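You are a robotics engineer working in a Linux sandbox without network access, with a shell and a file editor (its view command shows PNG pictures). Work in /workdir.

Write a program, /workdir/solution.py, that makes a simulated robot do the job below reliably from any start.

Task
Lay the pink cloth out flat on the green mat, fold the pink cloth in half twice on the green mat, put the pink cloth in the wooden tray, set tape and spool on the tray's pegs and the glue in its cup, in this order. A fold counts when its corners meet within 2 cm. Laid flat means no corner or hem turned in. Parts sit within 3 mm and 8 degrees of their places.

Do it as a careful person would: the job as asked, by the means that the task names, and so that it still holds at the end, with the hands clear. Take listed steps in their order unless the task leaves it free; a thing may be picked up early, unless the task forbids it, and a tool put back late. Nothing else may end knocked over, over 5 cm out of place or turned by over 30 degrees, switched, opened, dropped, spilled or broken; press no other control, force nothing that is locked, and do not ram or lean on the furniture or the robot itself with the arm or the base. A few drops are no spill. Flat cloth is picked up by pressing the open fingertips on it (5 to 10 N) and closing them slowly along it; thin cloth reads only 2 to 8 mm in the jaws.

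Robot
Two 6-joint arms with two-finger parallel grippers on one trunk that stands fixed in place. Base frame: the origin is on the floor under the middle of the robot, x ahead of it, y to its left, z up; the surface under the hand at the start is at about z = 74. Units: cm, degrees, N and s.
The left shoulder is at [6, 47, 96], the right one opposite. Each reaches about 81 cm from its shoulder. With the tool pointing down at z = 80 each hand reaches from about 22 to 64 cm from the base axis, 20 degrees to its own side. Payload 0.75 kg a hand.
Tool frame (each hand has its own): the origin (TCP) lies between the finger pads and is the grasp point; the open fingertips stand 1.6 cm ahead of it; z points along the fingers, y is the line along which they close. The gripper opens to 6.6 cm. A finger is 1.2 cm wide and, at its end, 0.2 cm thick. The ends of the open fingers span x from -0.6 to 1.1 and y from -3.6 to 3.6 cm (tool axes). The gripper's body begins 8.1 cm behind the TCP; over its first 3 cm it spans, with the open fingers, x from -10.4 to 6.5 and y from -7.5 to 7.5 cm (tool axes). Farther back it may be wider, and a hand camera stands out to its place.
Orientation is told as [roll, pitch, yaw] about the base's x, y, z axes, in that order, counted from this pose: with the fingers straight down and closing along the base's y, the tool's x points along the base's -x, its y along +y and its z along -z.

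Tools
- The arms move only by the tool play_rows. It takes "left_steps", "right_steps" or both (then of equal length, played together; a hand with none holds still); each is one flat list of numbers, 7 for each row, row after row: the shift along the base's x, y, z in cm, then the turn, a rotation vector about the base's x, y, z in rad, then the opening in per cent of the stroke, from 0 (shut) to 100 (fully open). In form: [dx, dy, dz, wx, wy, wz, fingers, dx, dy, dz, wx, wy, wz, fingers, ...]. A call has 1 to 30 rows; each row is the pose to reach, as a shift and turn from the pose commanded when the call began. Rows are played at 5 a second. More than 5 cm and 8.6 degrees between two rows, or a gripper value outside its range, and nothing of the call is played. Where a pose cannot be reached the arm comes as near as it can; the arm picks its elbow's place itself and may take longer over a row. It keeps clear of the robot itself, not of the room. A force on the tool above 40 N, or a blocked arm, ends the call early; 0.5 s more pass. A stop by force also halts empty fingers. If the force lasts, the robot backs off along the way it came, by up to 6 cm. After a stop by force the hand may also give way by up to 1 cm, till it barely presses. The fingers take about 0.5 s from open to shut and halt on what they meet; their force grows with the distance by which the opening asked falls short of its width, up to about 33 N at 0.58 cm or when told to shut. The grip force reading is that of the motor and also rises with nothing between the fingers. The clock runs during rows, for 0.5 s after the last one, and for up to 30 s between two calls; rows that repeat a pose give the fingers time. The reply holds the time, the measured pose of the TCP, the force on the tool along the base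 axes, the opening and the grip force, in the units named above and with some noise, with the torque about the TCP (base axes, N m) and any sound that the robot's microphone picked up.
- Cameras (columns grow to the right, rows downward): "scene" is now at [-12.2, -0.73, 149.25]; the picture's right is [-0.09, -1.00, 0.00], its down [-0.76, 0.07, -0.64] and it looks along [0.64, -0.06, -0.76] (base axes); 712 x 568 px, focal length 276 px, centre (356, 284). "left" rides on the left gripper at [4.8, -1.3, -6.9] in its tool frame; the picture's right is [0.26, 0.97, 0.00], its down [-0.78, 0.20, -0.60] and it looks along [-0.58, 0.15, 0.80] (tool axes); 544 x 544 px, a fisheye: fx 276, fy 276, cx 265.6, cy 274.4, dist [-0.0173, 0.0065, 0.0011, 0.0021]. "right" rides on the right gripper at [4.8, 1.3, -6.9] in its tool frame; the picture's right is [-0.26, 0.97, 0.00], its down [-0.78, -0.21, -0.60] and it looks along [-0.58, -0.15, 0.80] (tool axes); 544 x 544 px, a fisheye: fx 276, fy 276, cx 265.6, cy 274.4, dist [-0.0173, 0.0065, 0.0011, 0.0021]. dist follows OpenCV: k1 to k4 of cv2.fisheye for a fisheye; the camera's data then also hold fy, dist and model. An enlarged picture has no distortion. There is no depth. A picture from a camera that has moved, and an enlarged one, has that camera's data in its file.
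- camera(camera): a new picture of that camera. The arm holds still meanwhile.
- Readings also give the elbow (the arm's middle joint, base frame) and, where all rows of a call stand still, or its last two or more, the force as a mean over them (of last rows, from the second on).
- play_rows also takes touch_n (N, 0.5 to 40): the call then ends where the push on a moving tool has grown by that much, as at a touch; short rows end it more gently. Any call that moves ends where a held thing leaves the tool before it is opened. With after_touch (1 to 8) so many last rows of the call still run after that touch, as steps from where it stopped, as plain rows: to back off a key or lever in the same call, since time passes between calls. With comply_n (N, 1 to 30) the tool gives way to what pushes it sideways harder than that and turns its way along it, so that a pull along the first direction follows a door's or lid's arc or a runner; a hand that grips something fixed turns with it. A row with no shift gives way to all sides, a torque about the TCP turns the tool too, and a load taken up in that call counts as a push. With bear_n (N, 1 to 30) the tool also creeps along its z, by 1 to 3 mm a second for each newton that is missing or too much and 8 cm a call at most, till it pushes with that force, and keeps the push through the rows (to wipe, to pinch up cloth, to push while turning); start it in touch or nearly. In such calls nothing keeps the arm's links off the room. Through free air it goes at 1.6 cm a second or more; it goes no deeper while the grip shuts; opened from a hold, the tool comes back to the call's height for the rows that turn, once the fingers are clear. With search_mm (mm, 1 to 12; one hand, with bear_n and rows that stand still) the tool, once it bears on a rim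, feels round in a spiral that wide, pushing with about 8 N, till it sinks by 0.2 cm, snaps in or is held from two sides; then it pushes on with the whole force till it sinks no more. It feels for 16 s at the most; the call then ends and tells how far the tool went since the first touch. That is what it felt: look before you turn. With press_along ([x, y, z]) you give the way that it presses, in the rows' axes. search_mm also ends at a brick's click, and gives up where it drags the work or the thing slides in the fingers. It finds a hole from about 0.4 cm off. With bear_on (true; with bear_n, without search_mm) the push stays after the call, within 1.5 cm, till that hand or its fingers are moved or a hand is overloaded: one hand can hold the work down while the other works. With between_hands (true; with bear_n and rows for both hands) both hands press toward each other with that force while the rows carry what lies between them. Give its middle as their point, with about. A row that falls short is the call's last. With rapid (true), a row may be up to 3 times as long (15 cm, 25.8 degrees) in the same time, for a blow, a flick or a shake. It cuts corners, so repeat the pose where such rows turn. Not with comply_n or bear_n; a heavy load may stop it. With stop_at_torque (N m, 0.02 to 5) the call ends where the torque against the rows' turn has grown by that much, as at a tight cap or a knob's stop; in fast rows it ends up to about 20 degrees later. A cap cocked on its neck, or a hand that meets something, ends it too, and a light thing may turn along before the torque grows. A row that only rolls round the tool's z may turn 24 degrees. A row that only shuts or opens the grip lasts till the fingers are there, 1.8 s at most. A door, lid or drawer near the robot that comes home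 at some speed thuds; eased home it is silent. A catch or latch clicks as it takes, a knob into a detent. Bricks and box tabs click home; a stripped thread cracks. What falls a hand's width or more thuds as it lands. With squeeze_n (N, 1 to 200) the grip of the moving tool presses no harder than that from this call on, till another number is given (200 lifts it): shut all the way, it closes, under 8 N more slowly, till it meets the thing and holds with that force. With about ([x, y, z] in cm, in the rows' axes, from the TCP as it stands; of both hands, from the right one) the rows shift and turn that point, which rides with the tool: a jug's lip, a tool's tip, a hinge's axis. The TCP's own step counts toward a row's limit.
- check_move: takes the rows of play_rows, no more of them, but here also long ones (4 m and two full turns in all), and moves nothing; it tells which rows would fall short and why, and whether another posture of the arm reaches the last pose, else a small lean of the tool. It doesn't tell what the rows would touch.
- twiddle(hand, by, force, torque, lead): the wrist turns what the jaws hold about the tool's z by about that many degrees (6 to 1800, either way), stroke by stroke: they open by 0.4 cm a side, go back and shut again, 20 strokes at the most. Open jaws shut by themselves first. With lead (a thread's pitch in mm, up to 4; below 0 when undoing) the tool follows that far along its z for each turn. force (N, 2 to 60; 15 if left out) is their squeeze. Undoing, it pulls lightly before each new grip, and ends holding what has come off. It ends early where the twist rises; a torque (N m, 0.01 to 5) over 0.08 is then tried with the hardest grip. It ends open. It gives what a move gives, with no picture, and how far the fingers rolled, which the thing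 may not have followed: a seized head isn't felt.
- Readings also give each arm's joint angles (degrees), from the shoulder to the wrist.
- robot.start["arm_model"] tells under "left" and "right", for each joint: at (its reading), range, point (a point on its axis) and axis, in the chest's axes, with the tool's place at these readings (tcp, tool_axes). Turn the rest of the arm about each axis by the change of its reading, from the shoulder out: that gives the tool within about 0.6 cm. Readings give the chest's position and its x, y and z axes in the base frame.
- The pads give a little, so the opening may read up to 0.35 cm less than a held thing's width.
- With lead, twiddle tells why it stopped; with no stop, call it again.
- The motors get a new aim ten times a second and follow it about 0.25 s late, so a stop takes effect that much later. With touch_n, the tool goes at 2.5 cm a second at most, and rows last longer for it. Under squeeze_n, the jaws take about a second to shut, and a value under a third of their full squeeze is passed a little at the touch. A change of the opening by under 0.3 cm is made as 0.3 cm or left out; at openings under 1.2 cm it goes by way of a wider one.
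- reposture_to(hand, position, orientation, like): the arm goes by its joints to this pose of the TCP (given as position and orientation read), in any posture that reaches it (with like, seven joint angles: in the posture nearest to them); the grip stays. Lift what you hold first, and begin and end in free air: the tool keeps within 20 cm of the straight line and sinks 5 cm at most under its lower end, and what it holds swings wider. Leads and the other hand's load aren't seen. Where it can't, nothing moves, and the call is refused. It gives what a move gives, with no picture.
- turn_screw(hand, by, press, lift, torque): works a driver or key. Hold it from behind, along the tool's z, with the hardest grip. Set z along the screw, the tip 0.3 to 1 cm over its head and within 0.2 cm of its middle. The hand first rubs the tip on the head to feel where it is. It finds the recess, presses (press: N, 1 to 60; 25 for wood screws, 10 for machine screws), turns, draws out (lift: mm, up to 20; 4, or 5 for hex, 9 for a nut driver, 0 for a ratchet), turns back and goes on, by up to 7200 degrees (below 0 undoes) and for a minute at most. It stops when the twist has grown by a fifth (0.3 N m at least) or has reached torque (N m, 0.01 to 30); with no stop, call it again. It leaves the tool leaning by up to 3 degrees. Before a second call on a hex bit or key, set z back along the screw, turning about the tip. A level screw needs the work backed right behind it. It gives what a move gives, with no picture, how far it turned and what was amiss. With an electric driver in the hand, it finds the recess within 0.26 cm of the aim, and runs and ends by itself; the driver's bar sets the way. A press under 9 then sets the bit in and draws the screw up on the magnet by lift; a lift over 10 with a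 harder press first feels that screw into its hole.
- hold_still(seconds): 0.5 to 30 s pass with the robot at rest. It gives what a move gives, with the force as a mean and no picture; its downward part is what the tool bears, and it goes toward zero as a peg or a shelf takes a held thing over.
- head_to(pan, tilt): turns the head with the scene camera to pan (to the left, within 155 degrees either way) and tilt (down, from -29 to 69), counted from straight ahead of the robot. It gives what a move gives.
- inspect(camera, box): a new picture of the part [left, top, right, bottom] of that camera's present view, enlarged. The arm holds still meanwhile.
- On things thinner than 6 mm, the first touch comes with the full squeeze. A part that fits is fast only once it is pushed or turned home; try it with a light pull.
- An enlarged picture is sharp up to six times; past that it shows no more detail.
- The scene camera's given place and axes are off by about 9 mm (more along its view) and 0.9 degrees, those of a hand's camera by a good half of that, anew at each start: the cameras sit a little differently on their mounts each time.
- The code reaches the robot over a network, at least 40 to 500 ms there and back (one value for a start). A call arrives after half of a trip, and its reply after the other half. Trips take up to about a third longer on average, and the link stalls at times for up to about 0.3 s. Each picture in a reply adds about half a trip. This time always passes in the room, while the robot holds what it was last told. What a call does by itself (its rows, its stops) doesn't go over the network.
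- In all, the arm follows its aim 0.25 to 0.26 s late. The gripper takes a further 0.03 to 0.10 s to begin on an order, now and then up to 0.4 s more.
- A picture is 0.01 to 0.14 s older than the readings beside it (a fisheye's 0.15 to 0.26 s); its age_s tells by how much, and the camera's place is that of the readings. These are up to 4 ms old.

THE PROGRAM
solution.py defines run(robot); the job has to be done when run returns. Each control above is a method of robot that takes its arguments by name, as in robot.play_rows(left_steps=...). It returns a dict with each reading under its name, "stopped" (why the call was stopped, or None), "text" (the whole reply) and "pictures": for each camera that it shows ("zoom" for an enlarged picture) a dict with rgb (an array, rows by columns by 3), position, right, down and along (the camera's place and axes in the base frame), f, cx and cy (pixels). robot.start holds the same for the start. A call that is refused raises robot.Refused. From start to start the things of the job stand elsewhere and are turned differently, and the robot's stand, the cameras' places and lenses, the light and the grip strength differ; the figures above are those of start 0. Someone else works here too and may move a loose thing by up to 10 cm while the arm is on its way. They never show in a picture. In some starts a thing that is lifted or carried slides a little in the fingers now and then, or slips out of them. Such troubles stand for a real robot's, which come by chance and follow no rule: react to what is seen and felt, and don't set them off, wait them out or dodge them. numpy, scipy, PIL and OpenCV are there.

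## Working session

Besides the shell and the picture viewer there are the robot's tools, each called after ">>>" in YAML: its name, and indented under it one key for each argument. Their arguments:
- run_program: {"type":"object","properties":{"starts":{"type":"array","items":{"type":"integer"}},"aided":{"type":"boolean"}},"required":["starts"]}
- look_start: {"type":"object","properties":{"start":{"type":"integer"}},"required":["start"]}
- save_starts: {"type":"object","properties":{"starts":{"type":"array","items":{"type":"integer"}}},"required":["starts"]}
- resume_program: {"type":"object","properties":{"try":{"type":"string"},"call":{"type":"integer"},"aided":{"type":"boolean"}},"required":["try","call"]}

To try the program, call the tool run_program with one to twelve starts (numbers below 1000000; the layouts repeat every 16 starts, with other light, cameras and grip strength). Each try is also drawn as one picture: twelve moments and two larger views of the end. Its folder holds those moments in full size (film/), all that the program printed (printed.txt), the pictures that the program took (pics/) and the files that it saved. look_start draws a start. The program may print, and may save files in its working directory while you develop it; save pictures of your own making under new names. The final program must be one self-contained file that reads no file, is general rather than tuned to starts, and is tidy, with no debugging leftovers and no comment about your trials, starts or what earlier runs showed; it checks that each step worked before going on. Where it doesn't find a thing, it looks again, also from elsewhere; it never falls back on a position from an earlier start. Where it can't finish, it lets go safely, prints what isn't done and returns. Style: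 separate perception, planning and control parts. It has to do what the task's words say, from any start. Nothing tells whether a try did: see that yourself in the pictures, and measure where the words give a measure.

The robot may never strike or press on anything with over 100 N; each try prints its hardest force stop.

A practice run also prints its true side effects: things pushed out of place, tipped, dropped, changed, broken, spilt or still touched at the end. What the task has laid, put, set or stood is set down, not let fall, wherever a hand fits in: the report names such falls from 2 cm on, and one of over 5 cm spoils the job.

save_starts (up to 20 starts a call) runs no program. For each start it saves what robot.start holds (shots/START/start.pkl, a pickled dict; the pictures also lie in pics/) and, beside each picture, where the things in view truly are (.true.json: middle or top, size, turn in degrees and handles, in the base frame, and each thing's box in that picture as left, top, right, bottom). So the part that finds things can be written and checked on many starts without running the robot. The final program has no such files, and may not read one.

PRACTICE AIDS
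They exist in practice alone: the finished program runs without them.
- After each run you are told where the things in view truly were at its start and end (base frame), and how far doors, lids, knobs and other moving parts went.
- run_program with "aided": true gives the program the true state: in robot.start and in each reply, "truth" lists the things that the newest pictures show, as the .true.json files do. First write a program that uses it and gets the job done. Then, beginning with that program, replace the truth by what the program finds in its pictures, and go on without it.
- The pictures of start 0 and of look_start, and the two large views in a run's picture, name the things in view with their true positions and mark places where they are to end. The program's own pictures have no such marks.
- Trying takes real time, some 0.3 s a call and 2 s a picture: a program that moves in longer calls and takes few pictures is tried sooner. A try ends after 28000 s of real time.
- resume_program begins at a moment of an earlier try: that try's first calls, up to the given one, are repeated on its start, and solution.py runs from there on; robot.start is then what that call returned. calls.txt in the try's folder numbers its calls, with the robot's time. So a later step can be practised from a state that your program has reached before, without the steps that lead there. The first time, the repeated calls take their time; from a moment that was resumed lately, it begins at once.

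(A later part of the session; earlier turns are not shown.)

```bash
cd /workdir && sed -n 70,151p src/40_arm.py && sed -n 1,12p src/60_control.py && cat src/20_cloth_vision.py src/50_plan.py
```

```text
        elbow = self.fore * np.sin(fore) + hand
        shoulder = self.upper * np.sin(q[..., 1]) + elbow
        zero = np.zeros_like(hand)
        give = np.stack([zero, errors[6] * shoulder, errors[7] * elbow, zero, errors[8] * hand, zero], -1)
        return errors[:6] + give / 50.0

    def true_pose(self, q, errors=None):
        errors = self.errors if errors is None else errors
        p, R = self.forward(q + self.deviation(q, errors))
        return p + errors[9:12], R

    def camera_pose(self, q, errors):
        p, R = self.true_pose(q, errors)
        return p + R @ (self.mount_p + errors[12:15]), R @ turn_by(errors[15:]) @ self.mount_R

    def joints_for(self, place):
        """The joint readings at which the hand truly is at this place."""
        R = self.rotation(place)
        q = self.inverse(place.p - R @ TIPS - self.errors[9:12], R)
        return q - self.deviation(q, self.errors)

    def joints_at(self, view):
        R = view.R @ self.mount_R.T
        return self.inverse(view.p - R @ self.mount_p, R)

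    def corrected(self, view):
        return view.posed(*self.camera_pose(self.joints_at(view), self.errors))

    def learn_fingertips(self, view):
        in_tool = view.posed(self.mount_p, self.mount_R)
        self.tip_rays.append(in_tool.rays(find_fingertips(in_tool)))

    def learn(self, view, located):
        """Take in one picture whose true camera pose is known, and fit the errors anew."""
        self.sightings.append((self.joints_at(view), located.p, located.R))
        q, places, axes = (np.array(column) for column in zip(*self.sightings))
        tips = np.array([[TIP_CORNER_X, sign * STROKE / 2, TIP_AHEAD] for sign in (-1, 1)])
        rays = np.median(self.tip_rays, 0) if self.tip_rays else np.zeros((2, 3))

        def misfit(x):
            errors = self.USUAL + x * self.SPREAD
            p, R = self.camera_pose(q, errors)
            tip_miss = np.cross(rays @ turn_by(errors[15:]).T, tips - self.mount_p - errors[12:15])
            return np.r_[(p - places).ravel() / 0.06, turn_vector(R @ axes.transpose(0, 2, 1)).ravel() / 0.002,
                         tip_miss.ravel() / 0.03, x]

        start = (self.errors - self.USUAL) / self.SPREAD
        self.errors = self.USUAL + least_squares(misfit, start, loss="soft_l1", f_scale=3.0).x * self.SPREAD

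    def azimuth(self, p):
        return bearing(np.asarray(p[:2]) - self.shoulder[:2])

    def spin(self, p, heading):
        return wrap(heading - self.azimuth(p))

    def allowed(self, place):
        """The place with the nearest heading that the wrist's last joint can take."""
        spin = np.clip(self.spin(place.p, place.heading), -self.MOST_SPIN, self.MOST_SPIN)
        return place._replace(heading=self.azimuth(place.p) + spin)

    def overreach(self, p, fingers):
        """How far the wrist would be beyond its reach with the fingers pointing this way."""
        wrist = p - (self.hand + TIP_AHEAD) * fingers - self.errors[9:12]
        return np.linalg.norm(wrist - self.shoulder, axis=-1) - self.WRIST_REACH

    def rotation(self, place):
        """The tool's axes at a place, leaning outward by as much as the reach demands."""
        R = turn("ZYX", [place.heading, -place.tilt, place.roll]) @ TOOL_DOWN
        if self.overreach(place.p, R[:, 2]) <= 0:
            return R
        axis = at(toward(self.azimuth(place.p) - 90.0), 0.0)
        leans = turn_by(np.radians(np.arange(0.0, 85.0, 0.5))[:, None] * axis) @ R
        beyond = np.maximum(self.overreach(place.p, leans[:, :, 2]), 0.0)
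        return leans[beyond.argmin()]

    def level_tilt(self, p, heading):
        """The least tilt that reaches p with both fingertips equally high, or None."""
        for tilt in sorted(range(-34, 45, 2), key=abs):
            if self.overreach(p, turn("ZY", [heading, -tilt]) @ -UP) <= -0.2:
                return float(tilt)
        return None


# ======================================================================== control

class Rig:
    """Moves the hands in true coordinates and takes calibrated pictures."""

    def __init__(self, robot):
        self.robot, self.reply = robot, robot.start
        self.arms = {side: Arm(side, robot.start) for side in SIDES}
        self.lag = {side: np.zeros(6) for side in SIDES}
        self.opening = {side: STROKE for side in SIDES}
        self.empty = {side: 0.0 for side in SIDES}

# ======================================================================== perception: cloth

CLOTH_Z = MAT_Z + 0.3


class Corner(NamedTuple):
    xy: np.ndarray
    inward: np.ndarray
    angle: float


def cloth_mask(rgb):
    return cv2.morphologyEx(colour_mask(rgb, (156, 3), 45, 70), cv2.MORPH_OPEN, disc(3))


class Outline:
    """The cloth's silhouette on the table, as evenly spaced points, counter-clockwise."""
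    PITCH = 0.2

    def __init__(self, points):
        if cv2.contourArea(points.astype(np.float32), oriented=True) < 0:
            points = points[::-1]
        loop = np.vstack([points, points[:1]])
        run = np.r_[0.0, np.cumsum(np.linalg.norm(np.diff(loop, axis=0), axis=1))]
        steps = np.arange(0.0, run[-1], self.PITCH)
        self.points = np.c_[np.interp(steps, run, loop[:, 0]), np.interp(steps, run, loop[:, 1])]
        self.area = cv2.contourArea(self.points.astype(np.float32))
        self.middle = cv2.minAreaRect(self.points.astype(np.float32))[0] * np.ones(2)

    def depth(self, xy):
        """How far inside the outline a point lies; below zero outside."""
        return cv2.pointPolygonTest(self.points.astype(np.float32), (float(xy[0]), float(xy[1])), True)

    def legs(self, length):
        k = int(length / self.PITCH)
        return np.roll(self.points, -k, 0) - self.points, np.roll(self.points, k, 0) - self.points

    def angles(self, length):
        ahead, behind = self.legs(length)
        return np.degrees(np.arctan2(cross2(ahead, behind), (ahead * behind).sum(1))) % 360.0

    def corner_at(self, index):
        ahead = self.legs(3.5)[0][index]
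        angle = self.angles(3.5)[index]
        return Corner(self.points[index], toward(bearing(ahead) + angle / 2), angle)

    def corners(self, widest=135.0):
        angles = (self.angles(1.2) + self.angles(2.6)) / 2
        least = np.min([np.roll(angles, k) for k in range(-10, 11)], 0)
        return [self.corner_at(i) for i in np.nonzero((angles == least) & (angles < widest))[0]]

    def farthest(self, score):
        """The corner at the point with the highest score."""
        return self.corner_at(int(np.argmax(score(self.points))))

    def corner_like(self, seen):
        """The corner that answers to one seen in another picture, or None."""
        options = self.corners(160.0)
        if seen.angle > 125.0:
            options.append(self.farthest(lambda p: -np.linalg.norm(p - seen.xy, axis=1)))
        options = [c for c in options if norm(c.xy - seen.xy) < 4.0 and c.inward @ seen.inward > 0.6]
        return min(options, key=lambda c: norm(c.xy - seen.xy) + c.angle / 20.0, default=None)


def trace(top, mask):
    contour = largest_contour(mask)
    if contour is None or cv2.contourArea(contour) * top.cell ** 2 < 40.0:
        return None
    return Outline(top.to_base(cv2.approxPolyDP(contour, 1.0, True)[:, 0]))


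def find_cloth(view, centre, half, z=CLOTH_Z):
    top = TopView(view, centre, half, z)
    return trace(top, cloth_mask(top.rgb))


def refine_cloth(outline, view, sees):
    """The outline, redrawn from a closer view at those points that this view sees."""
    top = TopView(view, outline.middle, 36.0, CLOTH_Z)
    known = cv2.fillPoly(np.zeros(top.rgb.shape[:2], np.uint8), [top.to_pixels(outline.points).round().astype(int)], 1)
    return trace(top, cv2.morphologyEx(np.where(sees(top.points), cloth_mask(top.rgb), known), cv2.MORPH_OPEN, disc(3)))


class Hem(NamedTuple):
    """Two corners that look like the ends of one hem; the cloth lies to the left of the way between them."""
    first: Corner
    second: Corner
    doubt: float


def find_hems(outline):
    hems = []
    for first, second in itertools.permutations(outline.corners(), 2):
        chord = second.xy - first.xy
        outside = cross2(outline.points - first.xy, unit(chord)).max()
        slants = (wrap(bearing(first.inward) - bearing(chord) - 45.0),
                  wrap(bearing(second.inward) - bearing(chord) - 135.0))
        inside = -outline.depth(first.xy + chord / 2)
        if CLOTH - 11.0 < norm(chord) < CLOTH + 2.5 and max(outside, inside) < 4.5 and max(np.abs(slants)) < 45.0:
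            doubt = (abs(norm(chord) - CLOTH) + outside + max(inside, 0.0) + sum(np.abs(slants)) / 15.0
                     + (abs(first.angle - 90.0) + abs(second.angle - 90.0)) / 15.0)
            hems.append(Hem(first, second, doubt))
    return sorted(hems, key=lambda hem: hem.doubt)


def hem_line(hem):
    """A point on a hem near its start, and the hem's direction; the corners themselves may be curled."""
    n = len(hem)
    if n < 40:
        return None
    return np.median(hem[12:min(45, n // 2)], 0), unit(hem[-n // 4:-n // 10].mean(0) - hem[n // 10:n // 4].mean(0))


def crossing(first, second, default):
    if first is None or second is None or abs(cross2(first[1], second[1])) < 0.5:
        return default
    return first[0] + first[1] * cross2(second[0] - first[0], second[1]) / cross2(first[1], second[1])


class Sheet:
    """An outline taken as a rectangle: its corners are far left, near left, near right and far right."""
    DIAGONALS = np.array([[1, 1], [-1, 1], [-1, -1], [1, -1]])

    def __init__(self, outline, frame):
        self.outline = outline
        local = frame.to_local(outline.points)
        ends = np.array([np.argmax(local @ way) for way in self.DIAGONALS])
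        hems = np.split(np.roll(outline.points, -ends[0], 0), (ends[1:] - ends[0]) % len(local))
        self.corners = np.array([crossing(hem_line(hems[k - 1][::-1]), hem_line(hems[k]), outline.points[ends[k]])
                                 for k in range(4)])
        chords = np.roll(self.corners, -1, 0) - self.corners
        self.middles = self.corners + chords / 2                  # left, near, right, far
        self.inwards = np.array([toward(bearing(chord) + 90.0) for chord in chords])
        self.sides = np.linalg.norm(chords, axis=1)
        self.diagonals = np.linalg.norm(self.corners[:2] - self.corners[2:], axis=1)
        self.chamfers = np.array([-outline.depth(corner) for corner in self.corners])
        self.dents = np.array([((hem[15:-15] - middle) @ inward).max(initial=0.0)
                               for hem, middle, inward in zip(hems, self.middles, self.inwards)])
        self.extent = np.abs(local).max()
        self.cover = outline.area / CLOTH ** 2

    def edge_middle(self, k):
        """The point of the outline half way between two corners."""
        offsets = self.outline.points - self.middles[k]
        score = np.abs(cross2(self.inwards[k], offsets)) + 0.1 * np.abs(offsets @ self.inwards[k])
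        return self.middles[k] + self.inwards[k] * (offsets[score.argmin()] @ self.inwards[k])

    def flaw_as_open(self):
        """The worst departure from an open, flat cloth; up to 1 is good."""
        return max((1.0 - self.cover) / 0.05, (CLOTH - self.sides.min()) / 1.3, self.dents.max() / 1.3,
                   (CLOTH * math.sqrt(2) - self.diagonals.min()) / 1.8, self.chamfers.max() / 1.4)

    def flaw_as_folded(self, folds):
        """The worst departure from a cloth folded this often; a layer that misses its mate makes a side longer."""
        excess = self.sides - ([CLOTH / 2, CLOTH, CLOTH / 2, CLOTH] if folds == 1 else CLOTH / 2)
        return max(excess.max() / 1.0, -excess.min() / 1.8, abs(self.diagonals[0] - self.diagonals[1]) / 2.5,
                   self.dents.max() / 1.5, self.chamfers.max() / 1.8, abs(self.cover * 2 ** folds - 1.0) / 0.09)


# ======================================================================== planning: cloth

class Style(NamedTuple):
    """A way to pinch at a corner: the fingers' opening, and the hand's headings less the corner's bisector."""
    width: float
    swings: tuple
    both_on_cloth: bool


ALONG_HEMS = Style(6.0, (0, 20, -20, 45, -45, 180, 135, -135, 90, -90), True)
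ACROSS_EDGE = Style(6.0, (90, -90, 70, -70, 110, -110), False)
AT_TIP = Style(5.0, ACROSS_EDGE.swings, False)


class Pinch(NamedTuple):
    """Fingertips pressed on the cloth round a point; the hand slides along while they shut.

    swing is the hand's heading less the direction in which the cloth leaves it, and inset the
    length of each hem that the grip takes up.
    """
    place: Place
    middle: np.ndarray
    width: float
    swing: float = 0.0
    inset: float = 0.0
    slide: np.ndarray = np.zeros(2)


def pinch_at(arm, middle, heading, width=6.0):
    """The pinch whose fingertips' lowest edge is at this point, or None if it is out of reach."""
    tilt = arm.level_tilt(at(middle, MAT_Z + 3.0), heading)
    if tilt is None or abs(arm.spin(middle, heading)) > Arm.MOST_SPIN:
        return None
    edge = turn("ZY", [heading, -tilt]) @ TOOL_DOWN @ [0.55 * np.clip(tilt / 6.0, -1.0, 1.0), 0.0, 0.0]
    return Pinch(Place(at(middle, MAT_Z) - edge, heading, tilt), middle, width)


def plan_pinch(arm, corner, style):
    """The best pinch next to a corner, or None.

    The fingers close across the corner's bisector with both tips on the cloth, or along it
    with the outer tip just off the cloth.
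    """
    half_angle = math.radians(np.clip(corner.angle, 70.0, 140.0) / 2)
    options = []
    for rank, swing in enumerate(style.swings):
        along, across = np.abs(toward(swing))[::-1] * style.width / 2
        if style.both_on_cloth:
            depth = along + across / math.tan(half_angle) + 0.85 / math.sin(half_angle)
            slide = np.zeros(2)
        else:
            depth, slide = along - 0.8, 0.3 * style.width * corner.inward
        pinch = pinch_at(arm, corner.xy + depth * corner.inward, bearing(corner.inward) + swing, style.width)
        if pinch:
            cost = 10.0 * (rank // 2) + abs(pinch.place.tilt) + abs(wrap(pinch.place.heading)) / 20.0
            inset = (depth + along + across) / math.sqrt(2)
            options.append((cost, rank, pinch._replace(swing=swing, inset=inset, slide=slide)))
    return min(options)[2] if options else None


def heap_corners(outline):
    """Corners of a heap; sharp ones that stand out come first."""
    return sorted(outline.corners(150.0), key=lambda c: max(c.angle, 55.0) - 3.0 * norm(c.xy - outline.middle))


def shoulders(outline, grip, sign):
    """Where the folds that run from a held corner meet the far hems; first that on the trail's side of this sign."""
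    points = outline.points - grip
    length = np.linalg.norm(points, axis=1)
    aside = sign * cross2(unit(points[length.argmax()]), points)
    usable = (length > 24.0) & (length < CLOTH + 1.0)
    return [outline.farthest(lambda _: np.where(usable, way * aside + 0.15 * length, -99.0)) for way in (1, -1)]


def trailing_corners(outline, grip, other):
    """Corners of a cloth laid down from two hands; those next to the first hand's corner come first."""
    along = unit(other - grip)
    depth = np.abs(cross2(along, outline.points - grip))

    def rank(corner):
        offset = corner.xy - grip
        return (-abs(cross2(along, offset)) + 0.35 * (offset @ along) + max(corner.angle - 100.0, 0.0) / 15.0
                + 2.0 * max(norm(offset) - CLOTH - 1.0, 0.0))

    corners = [c for c in outline.corners(155.0) if norm(c.xy - grip) > 19.0
               and abs(cross2(along, c.xy - grip)) > 0.6 * depth.max()]
    return sorted(corners, key=rank)


def share_hems(outline, arms, avoid=None):
    """For each hem within reach, which hand takes which end.

    Clear hems and near ones come first, and one that faces the bearing to avoid comes later.
    """
    shares = []
    for hem in find_hems(outline) if outline.area > 0.55 * CLOTH ** 2 else ():
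        facing = wrap(bearing(hem.second.xy - hem.first.xy) - 90.0)
        ends = dict(zip(SIDES, (hem.second, hem.first) if abs(facing) < 50.0 else (hem.first, hem.second)))
        if all(plan_pinch(arms[side], end, AT_TIP) for side, end in ends.items()):
            avoided = avoid is not None and abs(wrap(facing - avoid)) < 45.0
            shares.append((hem.doubt + 1.5 * (abs(facing) < 135.0) + 2.0 * avoided, ends))
    return [ends for _, ends in sorted(shares, key=lambda share: share[0])]


def spot_on_mat(mat, handy, half_size):
    """The middle, nearest to a handy point, for a thing that is to lie well within the mat."""
    room = MAT_HALF - 2.5 - np.asarray(half_size)
    return mat.to_base(np.clip(mat.to_local(handy), -room, room))


def scoop_place(arm, point, inward, roll, width):
    """The hand, leaning back, with its lower fingertip just over the table before this point of an edge."""
    place = Place(at(point - 1.3 * inward, MAT_Z + 0.7), bearing(inward) - 90.0, 0.0, roll)
    R = arm.rotation(place)
    return place.moved(R[:, 1] * np.sign(R[2, 1]) * width / 2 + 0.6 * abs(R[2, 0]) * UP)
```

```bash
cd /workdir && cat src/70_spread.py src/75_fold.py src/95_job.py
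```

```text
# ======================================================================== the job: cloth

class ClothHands:
    """Finds the cloth, pinches it up and lets go of it."""

    def __init__(self, rig):
        self.rig = rig
        self.grips = {}

    def holding(self):
        return [side for side in SIDES if self.rig.holds(side)]

    def look(self):
        """The cloth's outline; where it is missing or cut off, the free hands leave and the view widens."""
        rig, centre = self.rig, np.array([47.0, 12.0])
        outline = find_cloth(rig.table_view(centre, (27.0, 48.0)), centre, 60.0)
        if outline is None or np.abs(outline.points - centre)[:, 1].max() > 47.0:
            rig.park(*[side for side in SIDES if side not in self.holding()])
            outline = find_cloth(rig.table_view(centre * [1, 0], (40.0, 75.0)), centre * [1, 0], 75.0)
        if outline is None:
            raise Trouble("the cloth is not in view")
        return outline

    def look_closely(self, outline, spots):
        """For each hand, the outline with the part about its spot as that hand's camera sees it."""
        views = self.rig.look_closely(spots)
        return {side: refine_cloth(outline, view, lambda p: self.rig.clear_of_fingers(side, view, p))
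                for side, view in views.items()}

    def release(self, *sides, park=True):
        if sides:
            self.rig.fingers(sides, ALONG_HEMS.width)
            if park:
                self.rig.park(*sides)

    def put_down(self):
        """Lowers whatever the hands still hold, and lets go of it."""
        rig, held = self.rig, self.holding()
        if any(rig.tips(side)[2] > MAT_Z + 5.0 for side in held):
            rig.follow({side: [rig.place(side).at_height(MAT_Z + 4.0)] for side in held}, may_stop=True)
        self.release(*SIDES)

    def lift(self, sides, height):
        """Lifts hands that have just shut on the cloth; tells whether they all hold it."""
        rig = self.rig
        rig.follow({side: [rig.place(side).moved(height * UP)] for side in sides}, speed=1.5, may_stop=True)
        return all(rig.holds(side) for side in sides)


class Pair:
    """Two grips on the cloth, which move like the ends of one bar so that the cloth is never twisted.

    The bar's way is the bearing from the right hand to the left one.
    """

    def __init__(self, rig):
        self.rig = rig
        left, right = (rig.tips(side)[:2] for side in SIDES)
        self.middle, self.way, self.span = (left + right) / 2, bearing(left - right), norm(left - right)
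        self.headings = {side: rig.aim[side].heading - self.way for side in SIDES}
        self.tilts = {side: 0.0 for side in SIDES}
        self.square = 90.0 + rig.mat.yaw

    def has_ahead(self, outline):
        """Whether the cloth lies on the bar's right, which is ahead once the bar is square."""
        return cross2(toward(self.way), outline.points.mean(0) - self.middle) < 0

    def places(self, middle, height, way=None, lean=(0.0, 0.0)):
        """The hands' places; lean is the level direction, in degrees long, in which the fingers are rolled."""
        way = self.square if way is None else way
        places = {}
        for side in SIDES:
            heading = self.headings[side] + way
            p = at(middle + SIGN[side] * toward(way) * self.span / 2, MAT_Z + height)
            places[side] = self.rig.arms[side].allowed(Place(p, heading, self.tilts[side], toward(heading + 90.0) @ lean))
        return places

    def follow(self, *steps, **options):
        self.rig.follow({side: [step[side] for step in steps] for side in SIDES}, **options)

    def hang(self, middle, height):
        """Lifts the cloth clear of the table and turns the bar square to the mat."""
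        turning = wrap(self.square - self.way)
        steps = [self.places(self.middle + u * (middle - self.middle), np.interp(u, (0, 1), (12.0, height)),
                             self.way + u * turning) for u in (0.35, 0.7, 1.0)]
        self.follow({side: self.rig.place(side).moved(7.0 * UP) for side in SIDES}, *steps, settle=1)

    def stretch(self, most):
        """Draws the hands apart until the cloth between them is taut, or this long."""
        rig = self.rig
        for side in 3 * SIDES:
            before = self.span
            if before > most - 1.0:
                break
            rig.fingers([side], *[0.0] * 10, bear_n=2.0, press_along=[0, SIGN[side], 0])
            self.span = norm(rig.tips("left") - rig.tips("right"))
            if self.span - before < 1.2:
                self.span -= 0.8
                break
        self.span = min(self.span, most)

    def lay(self, start, top, end):
        """Lowers the hanging cloth along a slope, so that it trails behind the hands."""
        back = unit(start - end)
        self.follow(self.places(start, top), settle=4)
        self.follow(self.places(start - 2.0 * back, top - 3.5), self.places(end + 10.0 * back, 6.5),
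                    self.places(end, 2.5), speed=2.5)


class Spreader(ClothHands):
    """Opens the cloth out by hanging it from corners and laying it down as a trail."""

    def __init__(self, rig):
        super().__init__(rig)
        self.misses = 0          # pinches in a row that caught nothing
        self.trails = 0          # lays from one hand since the last fresh start
        self.relays = 0          # lays from a hem since the last fresh start
        self.near_misses = 0     # lays that left the cloth nearly flat
        self.held_hem = None     # the bearing that the hem held last faces

    def run(self):
        """Works on the cloth until it lies flat on the mat; returns how it lies."""
        self.rig.park(*SIDES)
        for _ in range(45):
            try:
                held = self.holding()
                if len(held) == 1:
                    self.open_from_corner(held[0])
                elif held:
                    self.put_down()
                else:
                    sheet = Sheet(self.look(), self.rig.mat)
                    if self.is_flat(sheet):
                        return sheet
                    self.work_on(sheet.outline)
            except Trouble as trouble:
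                print("spreading:", trouble)
                if len(self.holding()) == 1:
                    self.release(OTHER[self.holding()[0]])
                else:
                    self.put_down()
        raise Trouble("the cloth does not lie flat")

    def is_flat(self, sheet):
        """Every pinch leaves a crease, so that small flaws count for less after several lays."""
        flaw, limit = sheet.flaw_as_open(), min(1.0 + 0.12 * self.near_misses, 1.5)
        self.near_misses += flaw < 2.0
        return flaw < limit and sheet.extent < MAT_HALF

    def work_on(self, outline):
        hems = share_hems(outline, self.rig.arms, self.held_hem)
        if hems and self.misses < 3 and self.relays < 4:
            self.lay_from_hem(outline, hems[self.misses // 2 % len(hems)])
        else:
            self.relays, self.trails, self.held_hem = 0, 0, None
            corners = heap_corners(outline)
            side = "left" if corners[0].xy[1] > 0 else "right"
            self.take_one_of(side, outline, corners, [ALONG_HEMS])

    def take(self, outline, corners, style):
        """Pinches up these corners, one a hand, where the hands' cameras find them; tells whether all are held."""
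        arms = self.rig.arms
        pinches = {side: plan_pinch(arms[side], corner, style) for side, corner in corners.items()}
        spots = {side: pinches[side].place._replace(p=at(c.xy + c.inward, MAT_Z)) for side, c in corners.items()}
        for side, close in self.look_closely(outline, spots).items():
            corner = close and close.corner_like(corners[side])
            if not corner:
                return False
            pinches[side] = plan_pinch(arms[side], corner, style) or pinches[side]
        self.rig.pinch(pinches)
        self.grips.update(pinches)
        return self.lift(pinches, 2.5)

    def take_one_of(self, side, outline, corners, styles):
        """Tries the corner and the style whose turn it is; after a miss the hand is taken away."""
        options = [(c, style) for c in corners for style in styles if plan_pinch(self.rig.arms[side], c, style)]
        if options:
            corner, style = options[self.misses % len(options)]
            if self.take(outline, {side: corner}, style):
                self.misses = 0
                return True
        self.misses += 1
        self.release(side)
        return False

    def trail(self, side):
        """Hangs the cloth from one hand and lays it down behind that hand."""
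        rig, sign = self.rig, SIGN[side]
        top, low = np.array([27.0, -sign * 13.0, 121.0]), np.array([62.0, sign * 20.0, MAT_Z + 3.0])
        heading = bearing(top - low) + self.grips[side].swing
        top, low = (rig.arms[side].allowed(Place(p, heading)) for p in (top, low))
        rig.go(side, rig.place(side).at_height(max(rig.tips(side)[2], 100.0)), top, settle=3)
        rig.go(side, low.moved(at(3.0 * unit((top.p - low.p)[:2]), 0.5)), low, speed=3.0)
        self.trails += 1

    def open_from_corner(self, keeper):
        """From one grip: a short trail passes its tip to the other hand, a long one leads to a whole hem."""
        rig, picker = self.rig, OTHER[keeper]
        self.trail(keeper)
        outline, grip = self.look(), rig.tips(keeper)[:2]
        tip = outline.farthest(lambda p: np.linalg.norm(p - grip, axis=1))
        if outline.depth(grip) < -12.0:
            self.release(keeper)
        elif norm(tip.xy - grip) < (CLOTH + 2.5, CLOTH - 1.0, CLOTH - 5.0)[min(self.trails, 3) - 1]:
            self.release(keeper)
            self.take_one_of(picker, outline, [tip], [AT_TIP, ALONG_HEMS])
        else:
            outline = self.join(picker, outline, lambda o: shoulders(o, grip, SIGN[keeper]), [ACROSS_EDGE])
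            self.lay_from_side(keeper, outline)

    def join(self, picker, outline, find, styles):
        """The free hand takes one of the corners that find picks; returns the outline it was taken from."""
        self.misses = 0
        while not self.take_one_of(picker, outline, find(outline), styles):
            if self.misses > 2:
                self.release(*SIDES)
                raise Trouble("the second hand found no hold")
            outline = self.look()
        return outline

    def lay_from_side(self, keeper, outline):
        """Lays the cloth from a corner and a point on a far hem, which bares the corner next to the held one."""
        rig, picker, pair = self.rig, OTHER[keeper], Pair(self.rig)
        if not pair.has_ahead(outline):
            y = 1.5 + SIGN[keeper] * (14.5 - pair.span / 2)
            pair.hang(np.array([30.0, y]), CLOTH + 3.0)
            pair.lay(np.array([26.0, y]), CLOTH + 3.0, np.array([64.0, y]))
            outline, grip, other = self.look(), rig.tips(keeper)[:2], rig.tips(picker)[:2]
            if any(ends["left"].xy[0] + ends["right"].xy[0] < 2 * (grip[0] - 22.0) for ends in share_hems(outline, rig.arms)):
                self.held_hem = 0.0
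                self.release(*SIDES)
                return
            self.release(picker, park=False)
            outline = self.join(picker, outline, lambda o: trailing_corners(o, grip, other), [AT_TIP, ALONG_HEMS])
        self.lay_flat(outline)

    def lay_from_hem(self, outline, ends):
        if self.take(outline, ends, AT_TIP):
            self.misses, self.relays = 0, self.relays + 1
            self.lay_flat(outline)
        else:
            self.misses += 1
            self.release(*SIDES)

    def lay_flat(self, outline):
        """Lays the cloth from one whole hem onto its place; the corners are let go while the hands draw outward."""
        rig, pair = self.rig, Pair(self.rig)
        ahead = 1.0 if pair.has_ahead(outline) else -1.0
        trail, middle = ahead * toward(rig.mat.yaw), spot_on_mat(rig.mat, (45.5, -2.0), CLOTH / 2)
        insets = np.array([self.grips[side].inset for side in SIDES])
        top = CLOTH - insets.min() + 2.5
        pair.headings = {side: self.grips[side].swing - ahead * (90.0 + SIGN[side] * 45.0) for side in SIDES}
        pair.hang(middle, top + 0.5)
        pair.stretch(CLOTH - insets.sum() + 0.5)
        start = np.array([74.0, middle[1] + 3.0] if ahead > 0 else [24.0, middle[1]])
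        pair.lay(start, top, middle - trail * (CLOTH / 2 - insets.mean()))
        outward = {side: at(3.0 * (SIGN[side] * toward(pair.square) - trail), 0.0) for side in SIDES}
        pair.follow({side: rig.place(side).moved(outward[side]) for side in SIDES}, speed=1.1, opening=4.0)
        rig.park(*SIDES)
        self.held_hem = bearing(-trail)


class Folder(ClothHands):
    """Folds the cloth by taking it up at both ends of the crease, so that its halves hang together."""
    HANG = CLOTH / 2 - 3.0       # from the fingertips to the hems
    HALF_WAY = 14.0              # from the first grip on the second crease to the other one

    def __init__(self, rig, patience):
        super().__init__(rig)
        self.patience = patience

    def checked(self, folds):
        sheet = Sheet(self.look(), self.rig.mat)
        if sheet.flaw_as_folded(folds) > self.patience or sheet.extent > MAT_HALF:
            raise Trouble(f"fold {folds} does not lie true")
        return sheet

    def take_edges(self, sheet, edges, inset, facing):
        """Pinches up the middles of these edges, one a hand, with the hands facing inward (1) or outward (-1)."""
        rig = self.rig
        pinches = {side: pinch_at(rig.arms[side], sheet.edge_middle(k) + inset * sheet.inwards[k],
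                                  bearing(facing * sheet.inwards[k])) for side, k in edges.items()}
        if not all(pinches.values()):
            raise Trouble("the cloth is out of reach")
        closer = self.look_closely(sheet.outline, {side: pinch.place for side, pinch in pinches.items()})
        if any(close is None or abs(close.depth(pinches[side].middle) - inset) > 1.0 for side, close in closer.items()):
            return False
        rig.pinch(pinches, exact=True)
        return self.lift(pinches, 1.5)

    def take_crease(self, sheet, edges, inset, facing):
        for _ in range(3):
            if self.take_edges(sheet, edges, inset, facing):
                return
            self.release(*edges)
            before, sheet = sheet, Sheet(self.look(), self.rig.mat)
            if np.abs(sheet.sides - before.sides).max() > 1.0:
                break
        raise Trouble("the crease could not be picked up")

    def lay(self, pair, way, end, back, drag):
        """Hangs the cloth up, and lays it down toward end, dragging it that far so that its layers lie taut."""
        rig, lean = self.rig, 28.0 * back
        pair.follow(pair.places(pair.middle, self.HANG + 3.8, pair.way),
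                    pair.places(end + (self.HANG + drag) * back, self.HANG + 2.5, way), speed=2.5, settle=3)
        pair.follow(pair.places(end + (drag + 1.5) * back, 3.8, way, lean), pair.places(end, 1.1, way, lean),
                    speed=2.0, settle=1)
        rig.fingers(SIDES, 2.5)
        pair.follow(*[{side: rig.place(side).moved(at(-2.5 * back, rise)) for side in SIDES} for rise in (2.5, 8.0)], speed=1.5)
        rig.park(*SIDES)

    def fold_once(self, sheet):
        """The crease runs from left to right and ends up on the far side."""
        mat = self.rig.mat
        self.take_crease(sheet, {"left": 0, "right": 2}, 1.6, 1.0)
        pair, ahead = Pair(self.rig), toward(mat.yaw)
        middle = spot_on_mat(mat, (40.5, -5.5), (CLOTH / 4, CLOTH / 2))
        self.lay(pair, pair.square, middle + ahead * (CLOTH / 4 - 1.5), -ahead, 6.0)
        return self.checked(1)

    def fold_again(self, strip):
        """The right hand lifts the middle of the first crease; the left one shuts on the ridge that this raises."""
        rig = self.rig
        self.take_crease(strip, {"right": 3}, 0.9, -1.0)
        rig.go("right", rig.place("right").at_height(MAT_Z + 6.0), speed=1.5, settle=2)
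        grip = rig.tips("right")[:2]
        along = unit(Sheet(self.look(), rig.mat).middles[1] - grip)
        ridge = Place(at(grip + (self.HALF_WAY - 0.5) * along, MAT_Z + 0.8), bearing(-along), 28.0)
        rig.go("left", *[ridge.moved(at(3.0 * along, rise)) for rise in (14.0, 6.0)], opening=STROKE, settle=1)
        rig.go("left", ridge, speed=1.5, settle=1)
        rig.reach("left", ridge, 0.25)
        if rig.fingers(["left"], *np.linspace(5.5, 0.0, 6), 0.0):
            rig.fingers(["left"], 0.0, 0.0)
        if len(self.holding()) < 2:
            raise Trouble("the ridge is not in both hands")
        pair = Pair(rig)
        pair.span, pair.tilts = self.HALF_WAY + 0.8, {side: rig.aim[side].tilt for side in SIDES}
        pair.follow(pair.places(pair.middle, 8.0, pair.way), speed=2.5)
        back = toward(70.0)
        middle = spot_on_mat(rig.mat, (42.5, -7.2), CLOTH / 3)
        self.lay(pair, 160.0, middle - back * (CLOTH / 4 - 1.5), back, 10.0)
        return self.checked(2)


class Stower(ClothHands):
    """Scoops up the folded cloth by its crease and draws it into the tray, with the right hand."""
    SIDE = "right"
    ROLL = 30.0

    def run(self, packet, patience):
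        rig = self.rig
        for _ in range(4):
            tray = rig.find_tray()
            try:
                if self.scoop(packet):
                    self.draw_into(tray)
            except Trouble as trouble:
                print("stowing:", trouble)
            self.put_down()
            tray = rig.find_tray()
            outline = find_cloth(rig.table_view(tray.origin, 22.0), tray.origin, 22.0, TRAY_Z + 0.4)
            if outline is not None and Sheet(outline, tray).extent < TRAY_HALF - 0.5:
                if Sheet(outline, tray).flaw_as_folded(2) < patience + 0.3:
                    return
            packet = Sheet(self.look(), rig.mat)
            if np.abs(tray.to_local(packet.outline.points)).max(1).min() < TRAY_HALF + 4.0:
                self.fetch(packet.outline, tray)
                break
            if packet.flaw_as_folded(2) > patience:
                break
        raise Trouble("the cloth does not lie folded in the tray")

    def scoop(self, packet):
        rig, side = self.rig, self.SIDE
        point, inward = packet.edge_middle(2), packet.inwards[2]
        place = scoop_place(rig.arms[side], point, inward, self.ROLL, 3.5)
        close = self.look_closely(packet.outline, {side: Place(at(point, MAT_Z), place.heading)})[side]
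        if close is None or abs(close.depth(point)) > 1.0:
            return False
        rig.go(side, place.moved(6.0 * UP), place, opening=3.5, settle=2)
        rig.reach(side, place, 0.3, tries=1)
        rig.press({side: 4.2 * inward}, 2.0)
        if rig.fingers([side], 2.0, 1.0, 0.0, 0.0):
            rig.fingers([side], 0.0, 0.0)
        return self.lift([side], 2.0)

    def draw_into(self, tray):
        """The cloth trails on the table and over the rim, so that its layers stay together."""
        rig, side = self.rig, self.SIDE

        def place(x, y, z):
            return Place(at(tray.to_base([x, y]), z), tray.yaw, 0.0, self.ROLL)

        high = MAT_Z + 7.0
        rig.go(side, rig.place(side).at_height(high), place(1.0, 25.0, high), speed=2.0)
        tray = fit_tray(rig.table_view(tray.to_base([-16.0, 0.0]), 20.0), tray) or rig.find_tray(park=False)
        rig.go(side, place(1.0, 13.0, high), speed=2.0)
        low = place(1.0, -7.25, TRAY_Z + 1.3)
        rig.go(side, place(1.0, -0.25, TRAY_Z + 4.8), low, speed=1.5, settle=1)
        rig.fingers([side], 2.0)
        rig.go(side, place(1.0, -9.25, TRAY_Z + 2.8), place(1.0, -10.75, TRAY_Z + 6.3), place(1.0, -10.75, TRAY_Z + 13.0),
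               speed=1.0)

    def fetch(self, outline, tray):
        """Takes a cloth that lies badly in or by the tray back to the mat."""
        rig, side = self.rig, self.SIDE
        spots = np.mgrid[-7.0:7.1:1.0, -7.0:30.1:1.0].reshape(2, -1).T
        spots = tray.to_base(spots[np.abs(spots[:, 1] - TRAY_HALF) > 5.0])
        spot = max(spots, key=outline.depth)
        pinch = pinch_at(rig.arms[side], spot, tray.yaw)
        if pinch is None or outline.depth(spot) < 0.0:
            return
        rig.go(side, pinch.place.moved(10.0 * UP))
        rig.pinch({side: pinch._replace(place=pinch.place.moved(0.6 * UP))})
        if self.lift([side], 28.0):
            over_mat = Place(at(rig.mat.origin, MAT_Z + 28.0), tray.yaw)
            rig.go(side, over_mat, over_mat.moved([0.0, -10.0, -24.0]), may_stop=True)
        self.put_down()


# ======================================================================== the whole job

def fold_and_stow(rig, todo):
    """Takes the cloth through its steps; where one fails, the cloth is spread out afresh."""
    steps = list(todo)
    for patience in (1.0, 1.1, 1.3, 1.6, 2.0):
        todo[:] = steps
        sheet = Spreader(rig).run()
        todo.pop(0)
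        folder = Folder(rig, patience)
        try:
            packet = folder.fold_again(folder.fold_once(sheet))
            todo.pop(0)
            Stower(rig).run(packet, patience)
            todo.pop(0)
            return
        except Trouble as trouble:
            print("starting over with the cloth:", trouble)
            folder.put_down()
    raise Trouble("the cloth keeps failing")


def run(robot):
    rig = Rig(robot)
    todo = ["lay the cloth out flat", "fold it twice", "put it in the tray", "set tape, spool and glue"]
    try:
        rig.calibrate()
        fold_and_stow(rig, todo)
        Setter(rig).run()
    except (Trouble, robot.Refused) as trouble:
        print(f"gave up ({trouble}); not done: {', '.join(todo)}")
        rig.let_go_safely()
```

```bash
cd /workdir && cat dev/harness.py dev/hooks.py dev/build.sh dev/last.sh dev/f1.py; sed -n '/def relay6/,$p' dev/r8.py
```

```text
# ======================================================================== dev harness
import time as _time, pickle as _pickle, traceback as _tb, os as _os, glob as _glob
np.set_printoptions(precision=1, suppress=True, linewidth=250)
_log = open("log.txt", "a")
_T0 = _time.time()
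_S = {"t": 0.0, "n": 0, "call": 0, "pic": 0}
_print = print
_START = _os.getcwd().split("start")[-1]
def print(*a):
    _log.write("[%d %.0fs] " % (_S["call"], _S["t"]) + " ".join("%.2f" % x if isinstance(x, float) else str(x) for x in a) + "\n"); _log.flush()
class _Robot:
    def __init__(s, r): s._r = r; s.start = r.start; s.Refused = r.Refused
    def __getattr__(s, n):
        f = getattr(s._r, n)
        def g(**k):
            r = f(**k); _S["call"] += 1; _S["t"] = r.get("t", _S["t"])
            if r.get("stopped"): print("   STOP", r["stopped"])
            if n == "play_rows":
                x = [l for l in r["text"].split("\n") if not l.startswith(("left", "right", "chest", "head", "t:", "stop"))]
                if x: print("   TEXT", x)
            if r.get("pictures"):
                _S["truth"] = r.get("truth") or []
            return r
        return g
def _truth(name):
    x = [t for t in _S.get("truth", []) if t["name"] == name]
    return x[-1] if x else None
def _save(name, rgb):
    _S["n"] += 1; n = "d%03d_%s.jpg" % (_S["n"], name); cv2.imwrite(n, np.ascontiguousarray(rgb[..., ::-1]), [1, 88]); return n
def _wrap(owner, name, after=None, before=None):
    if not (name in owner if isinstance(owner, dict) else hasattr(owner, name)): return
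    f = owner[name] if isinstance(owner, dict) else getattr(owner, name)
    def g(*a, **k):
        if before: before(*a, **k)
        r = f(*a, **k)
        if after: after(r, *a, **k)
        return r
    if isinstance(owner, dict): owner[name] = g
    else: setattr(owner, name, g)
def _dump(rig, path="state.pkl"):
    _pickle.dump(dict(arms={s: a.__dict__ for s, a in rig.arms.items()}, mat=tuple(rig.mat), scene=rig.scene.__dict__, shift=_S.get("shift", 0), empty=getattr(rig, "empty", None)), open(path, "wb"))
def _restore(robot, run):
    d = _pickle.load(open("/workdir/runs/%s_start%s/state.pkl" % (run, _START), "rb"))
    rig = Rig.__new__(Rig); rig.robot = robot; rig.reply = robot.hold_still(seconds=0.5); rig.arms = {}
    for s in SIDES:
        rig.arms[s] = Arm.__new__(Arm); rig.arms[s].__dict__.update(d["arms"][s])
    rig.mat = Frame(*d["mat"]); rig.scene = View.__new__(View); rig.scene.__dict__.update(d["scene"]); _S["shift"] = d["shift"]
    rig.empty = d.get("empty") or {s: 0.0 for s in SIDES}
    rig.lag = {s: np.zeros(6) for s in SIDES}; rig.opening = {s: rig.width(s) if rig.width(s) > 1.0 else 0.0 for s in SIDES}; rig.aim = {}
    for s in SIDES:
        rig.opening[s] = min(rig.opening[s], STROKE); p, R = rig.pose(s); rig.aim[s] = Place(p, bearing(R[:, 1]) - 90.0)
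    _S["rig"] = rig
    return rig
def _draw(o, view, centre, hand):
    top = TopView(view, centre, 14, MAT_Z + .3, .07) if hand else TopView(view, o.middle if o else centre, 30, MAT_Z + .3, .15)
    im = top.rgb.copy()
    if o:
        cv2.polylines(im, [top.to_pixels(o.points).round().astype(np.int32)], True, (255, 255, 255), 1)
        for c in o.corners():
            cv2.line(im, *[tuple(top.to_pixels(p).round().astype(int).tolist()) for p in (c.xy, c.xy + 1.5 * c.inward)], (0, 0, 255), 1)
    t = _truth("pink cloth")
    if t:
        for i, c in enumerate(t["own_corners"]):
            u = top.to_pixels(np.array(c[:2]) + _S.get("shift", 0)).round().astype(int).tolist(); cv2.circle(im, u, 4, (255, 255, 0), 1); cv2.putText(im, str(i), (u[0] + 5, u[1]), 0, .4, (255, 255, 0))
    name = _save("hand" if hand else "scene", im); _S["ims"] = (_S.get("ims", []) + [(top, im, name)])[-3:]; _S["name"] = name
    if not hand: print("  look", name, o and "cover %.2f" % (o.area / CLOTH ** 2), t and t["own_corners"], t and t["lies_open"])
_wrap(globals(), "find_cloth", lambda o, view, centre, *a, **k: _draw(o, view, centre, view.lens is not None))
_wrap(globals(), "refine_cloth", lambda o, old, view, *a, **k: _draw(o, view, view.on_level(np.array([272., 150.]), MAT_Z), True))
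def _pinch_before(rig, pinches, *a, **k):
    for top, im, name in _S.get("ims", [])[-len(pinches) - 1:]:
        for pinch in pinches.values():
            for c in pinch.contacts(): cv2.circle(im, top.to_pixels(c).round().astype(int).tolist(), 3, (0, 255, 255), -1)
        cv2.imwrite(name, np.ascontiguousarray(im[..., ::-1]))
def _pinch_after(r, rig, pinches, *a, **k):
    for side, pinch in pinches.items():
        p, R = rig.pose(side)
        print("  pinch", side, pinch.middle, "head %.0f tilt %.0f" % pinch.place[1:3], "swing", pinch.swing, "err", rig.tips(side) - pinch.place.p, "roll %.1f" % math.degrees(R[2, 1]), "w", rig.width(side), "F", rig.reply[side + "_wrist_force"])
_wrap(Rig, "pinch", _pinch_after, _pinch_before)
def _cal_after(r, rig):
    t = _truth("green mat"); _S["rig"] = rig
    if t: _S["shift"] = rig.mat.origin - t["top"][:2]
    print("calibrated", rig.mat, _S.get("shift"), [len(a.sightings) for a in rig.arms.values()], getattr(rig, "empty", None)); _dump(rig)
_wrap(Rig, "calibrate", _cal_after)
if _os.path.exists("/workdir/dev/hooks.py"): exec(open("/workdir/dev/hooks.py").read())
_run = run
def run(robot):
    try: _run(_Robot(robot))
    except Exception: print(_tb.format_exc()); _print("EXC", _tb.format_exc()[-200:])
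    if "rig" in _S: _dump(_S["rig"])
    print("real time %.0f" % (_time.time() - _T0))
np.set_printoptions(precision=2, suppress=True, linewidth=250)
Pinch.contacts = lambda s: [s.middle + k * toward(s.place.heading + 90.0) * s.width / 2 for k in (1, -1)]
def _tc():
    t = _truth("pink cloth"); return t and np.array(t["own_corners"])
_wrap(Spreader, "take", lambda r, w, o, corners, style: print("  take", [(s, c.xy, round(c.angle)) for s, c in corners.items()], "style", style.width, style.both_on_cloth, "->", r, [w.rig.width(s) for s in SIDES]))
def _fingers_after(r, rig, sides, *o, **k):
    if "bear_n" in k and "search_mm" not in k: print("   pull", sides, "span %.1f" % norm(rig.tips("left") - rig.tips("right")), [rig.reply[s + "_wrist_force"] for s in SIDES], [rig.width(s) for s in SIDES])
_wrap(Rig, "fingers", _fingers_after)
def _stage(w, *a, _n=""):
    p = Pair(w.rig); print(_n.upper(), "span %.1f way %.0f" % (p.span, p.way), [w.rig.width(s) for s in SIDES])
for _n in ("open_from_corner", "lay_from_side", "lay_from_hem", "lay_flat"): _wrap(Spreader, _n, None, lambda w, *a, _n=_n: _stage(w, _n=_n))
for _n in ("fold_once", "fold_again", "lay"): _wrap(Folder, _n, None, lambda w, *a, _n=_n: _stage(w, _n="F_" + _n))
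for _n in ("scoop", "draw_into", "fetch"): _wrap(Stower, _n, None, lambda w, *a, _n=_n: _stage(w, _n="S_" + _n))
def _shape(s): return "cover %.3f sides %s diag %s dents %s cham %s ext %.1f" % (s.cover, s.sides, s.diagonals, s.dents, s.chamfers, s.extent)
def _flat_after(r, w, s):
    c = _tc(); x = ""
    if c is not None:
        i = [int(np.argmin(np.linalg.norm(c[:, :2] + _S.get("shift", 0) - p, axis=1))) for p in s.corners]; c = c[i]
        x = "TRUE open %s sides %s z %s" % (_truth("pink cloth")["lies_open"], np.linalg.norm(c - np.roll(c, -1, 0), axis=1).round(1), (c[:, 2] - 74.3).round(1))
    if s.cover > 0.6: print("  flat?", r, "flaw %.2f" % s.flaw_as_open(), _shape(s), x)
_wrap(Spreader, "is_flat", _flat_after)
def _fold_after(r, s, folds):
    c = _tc(); x = ""
    if c is not None:
        d = np.linalg.norm(c[:, None] - c, axis=2); x = "TRUE gap %.1f" % (np.sort(d, 1)[:, 1].max() if folds == 1 else d.max()) + " rel " + str((c - at(s.corners[1] - _S.get("shift", 0), 74.3)).round(1).tolist())
    print("  folded?", folds, "flaw %.2f" % r, _shape(s), x)
_wrap(Sheet, "flaw_as_folded", _fold_after)
_wrap(Rig, "press", lambda r, rig, slides, force, opening=None: opening is None and print("    pressed", [(s, rig.tips(s), rig.reply[s + "_wrist_force"]) for s in slides]))
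def _time_limit(*a, **k):
    if _S["t"] > globals().get("_LIMIT", 1e9): raise SystemError("time")
for _n in ("open_from_corner", "lay_from_hem"): _wrap(Spreader, _n, None, _time_limit)
_PN = {'tape': 'narrow green tape roll', 'spool': 'copper wire spool', 'glue': 'small white glue bottle'}
def _show_part(view, part, foot, axis, text):
    t = _truth(_PN[part.name]); im = view.rgb.copy(); lean = Rotation.align_vectors([axis], [UP])[0].as_matrix()
    for u in view.pixels(foot + rings_seen(part, part.rims, (view.p - foot) @ lean, 24)[0] @ lean.T): cv2.circle(im, u.round().astype(int).tolist(), 1, (255, 0, 255), -1)
    if _S.get("tray"):
        for u in view.pixels(np.array([at(_S["tray"].to_base(p), TRAY_Z) for p in [(TRAY_NEAR, y) for y in range(-12, 13)] + [(x, y) for x in range(-21, -12) for y in (-12.5, 12.5)]])): cv2.circle(im, u.round().astype(int).tolist(), 1, (0, 255, 255), -1)
    print("   fit", part.name, _save(part.name, im), text, "axis", np.degrees(axis[:2]), "local", _S.get("tray") and _S["tray"].to_local(foot) - part.seat, "z %.2f" % foot[2], "truth", t and (t["centre"], t["tilt"]))
_wrap(globals(), "fit_part", lambda r, view, part, foot, axes, spread: view.lens is not None and spread is not UPRIGHT and _show_part(view, part, r[0], r[1], "moved %s share %.2f" % (r[0] - foot, r[2])))
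_wrap(globals(), "refit_part", lambda r, view, part, e: _show_part(view, part, e if r is None else r, UP, "refit %s" % (None if r is None else r - e)))
def _tray_after(r, view, tray):
    if r: _S["tray"] = r
    if view.lens is not None: print("   tray", r and (r.origin - tray.origin, round(r.yaw - tray.yaw, 2)))
_wrap(globals(), "fit_tray", _tray_after)
_wrap(Setter, "survey", lambda r, w: print("SURVEY", [(p.name, w.tray.to_local(f) - p.seat, _truth(_PN[p.name]) and (_truth(_PN[p.name])["centre"], _truth(_PN[p.name])["tilt"])) for p, f in r.items()]))
_wrap(Room, "grasp", lambda r, room, part, foot: print("  grasp", part.name, r, "clear %.2f" % room.hand_clearance(r, grasp_opening(part))))
_wrap(Setter, "pick", lambda r, w, *a: print("  picked", w.rig.width("right"), r))
_wrap(Setter, "insert", lambda r, w, *a: print("  inserted", r))
_wrap(Rig, "sink", lambda r, rig, side, *a, **k: print("     sink", r, rig.tips(side) - rig.aim[side].p, rig.reply[side + "_wrist_force"], rig.width(side)))
#!/bin/bash
cd /workdir; cat src/*.py dev/$1.py dev/harness.py > solution.py; python3 -m py_compile solution.py; python3 -m pyflakes solution.py 2>/dev/null | head
#!/bin/bash
# usage: last.sh N [cols] [width] [pattern]  - logs of the last N runs and a montage of their pictures
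cd /workdir; date +%H:%M; n=${1:-1}; rs=$(ls -d runs/* | tail -$n)
for r in $rs; do echo "== $r"; grep -v "   pull \[" $r/log.txt | cut -c1-${W:-250}; done
rm -f /tmp/m.png; f=""; for r in $rs; do f="$f $(ls $r/d*${4:-}*.jpg 2>/dev/null)"; done
python3 dev/mont.py /tmp/m.png ${2:-4} ${3:-400} $f
_LIMIT = 600
def relay6(w, d=9.0, s=2.2, width=5.0, k=1, stretch=1.0, step=None, lean=15.0, pics=True):
    rig = w.rig; sh = Sheet(w.look(), rig.mat)
    n = sh.inwards[k]; cs = dict(zip(SIDES, (sh.corners[1], sh.corners[2]) if k == 1 else (sh.corners[0], sh.corners[3])))
    t = unit(cs["right"] - cs["left"])
    pins = {x: pinch_at(rig.arms[x], cs[x] + d * n + SIGN[x] * s * t, bearing(SIGN[x] * t), width) for x in SIDES}
    rig.follow({x: [p.place.moved(8 * UP)] for x, p in pins.items()}, opening=width)
    rig.pinch(pins)
    pair = Pair(rig); pair.span += stretch; H = CLOTH - d - width / 2; f = d - width / 2; step = 0.7 * f if step is None else step
    trail = toward(rig.mat.yaw) * (1 if k == 1 else -1); middle = spot_on_mat(rig.mat, (45.5, -2.0), CLOTH / 2) + 1.5 * trail
    end = middle + trail * (CLOTH / 2 - H + 1.5)
    pair.follow(pair.places(pair.middle, 8.0, pair.way), pair.places(middle, H + 3.5), pair.places(end + (H + 3.0) * trail, H + 2.5), settle=3)
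    pair.follow(pair.places(end + (H - 2.0) * trail, H - 2.0), pair.places(end + 4.0 * trail, f + 3.5), pair.places(end, f + 1.3, None, -lean * trail), speed=2.5, settle=1)
    pair.follow(pair.places(end + 0.6 * step * trail, 0.7 * f, None, -lean * trail), pair.places(end + step * trail, 1.5, None, -lean * trail), speed=1.5, settle=1)
    if pics: wide(rig, "low", (42, -2), (20, 24), 8)
    rig.fingers(SIDES, 2.5)
    rig.follow({x: [rig.place(x).moved(7 * UP)] for x in SIDES}, speed=1.5)
    fin(w)

def pull(w, k=1, extra=2.0, force=2.0, d=1.6, s=1.8, out=0.7):
    rig = w.rig; sh = Sheet(w.look(), rig.mat)
    n = toward(rig.mat.yaw) * (1 if k == 1 else -1); cs = dict(zip(SIDES, (sh.corners[1], sh.corners[2]) if k == 1 else (sh.corners[0], sh.corners[3])))
    t = unit(cs["right"] - cs["left"])
    pins = {x: pinch_at(rig.arms[x], cs[x] + d * n + SIGN[x] * s * t, bearing(SIGN[x] * t), 0.0) for x in SIDES}
    rig.follow({x: [p.place.moved(8 * UP), p.place.moved(0.8 * UP)] for x, p in pins.items()}, opening=0.0, settle=1)
    run = {x: CLOTH - norm(sh.corners[j] - sh.corners[j + 1]) + extra for x, j in zip(SIDES, (0, 2))}
    steps = min(int(max(run.values()) / 0.8) + 1, 19); shares = np.r_[np.zeros(10), np.linspace(0, 1, steps + 1)[1:], 1]
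    rig.play({x: np.c_[np.outer(shares, -n * run[x] - SIGN[x] * out * t), np.zeros((len(shares), 5))] for x in SIDES}, bear_n=force, press_along=[0, 0, -1])
    print("dragged", run, [rig.tips(x) - pins[x].place.p for x in SIDES])
    rig.follow({x: [rig.place(x).moved(5 * UP)] for x in SIDES}, speed=1.5)
    fin(w)
```

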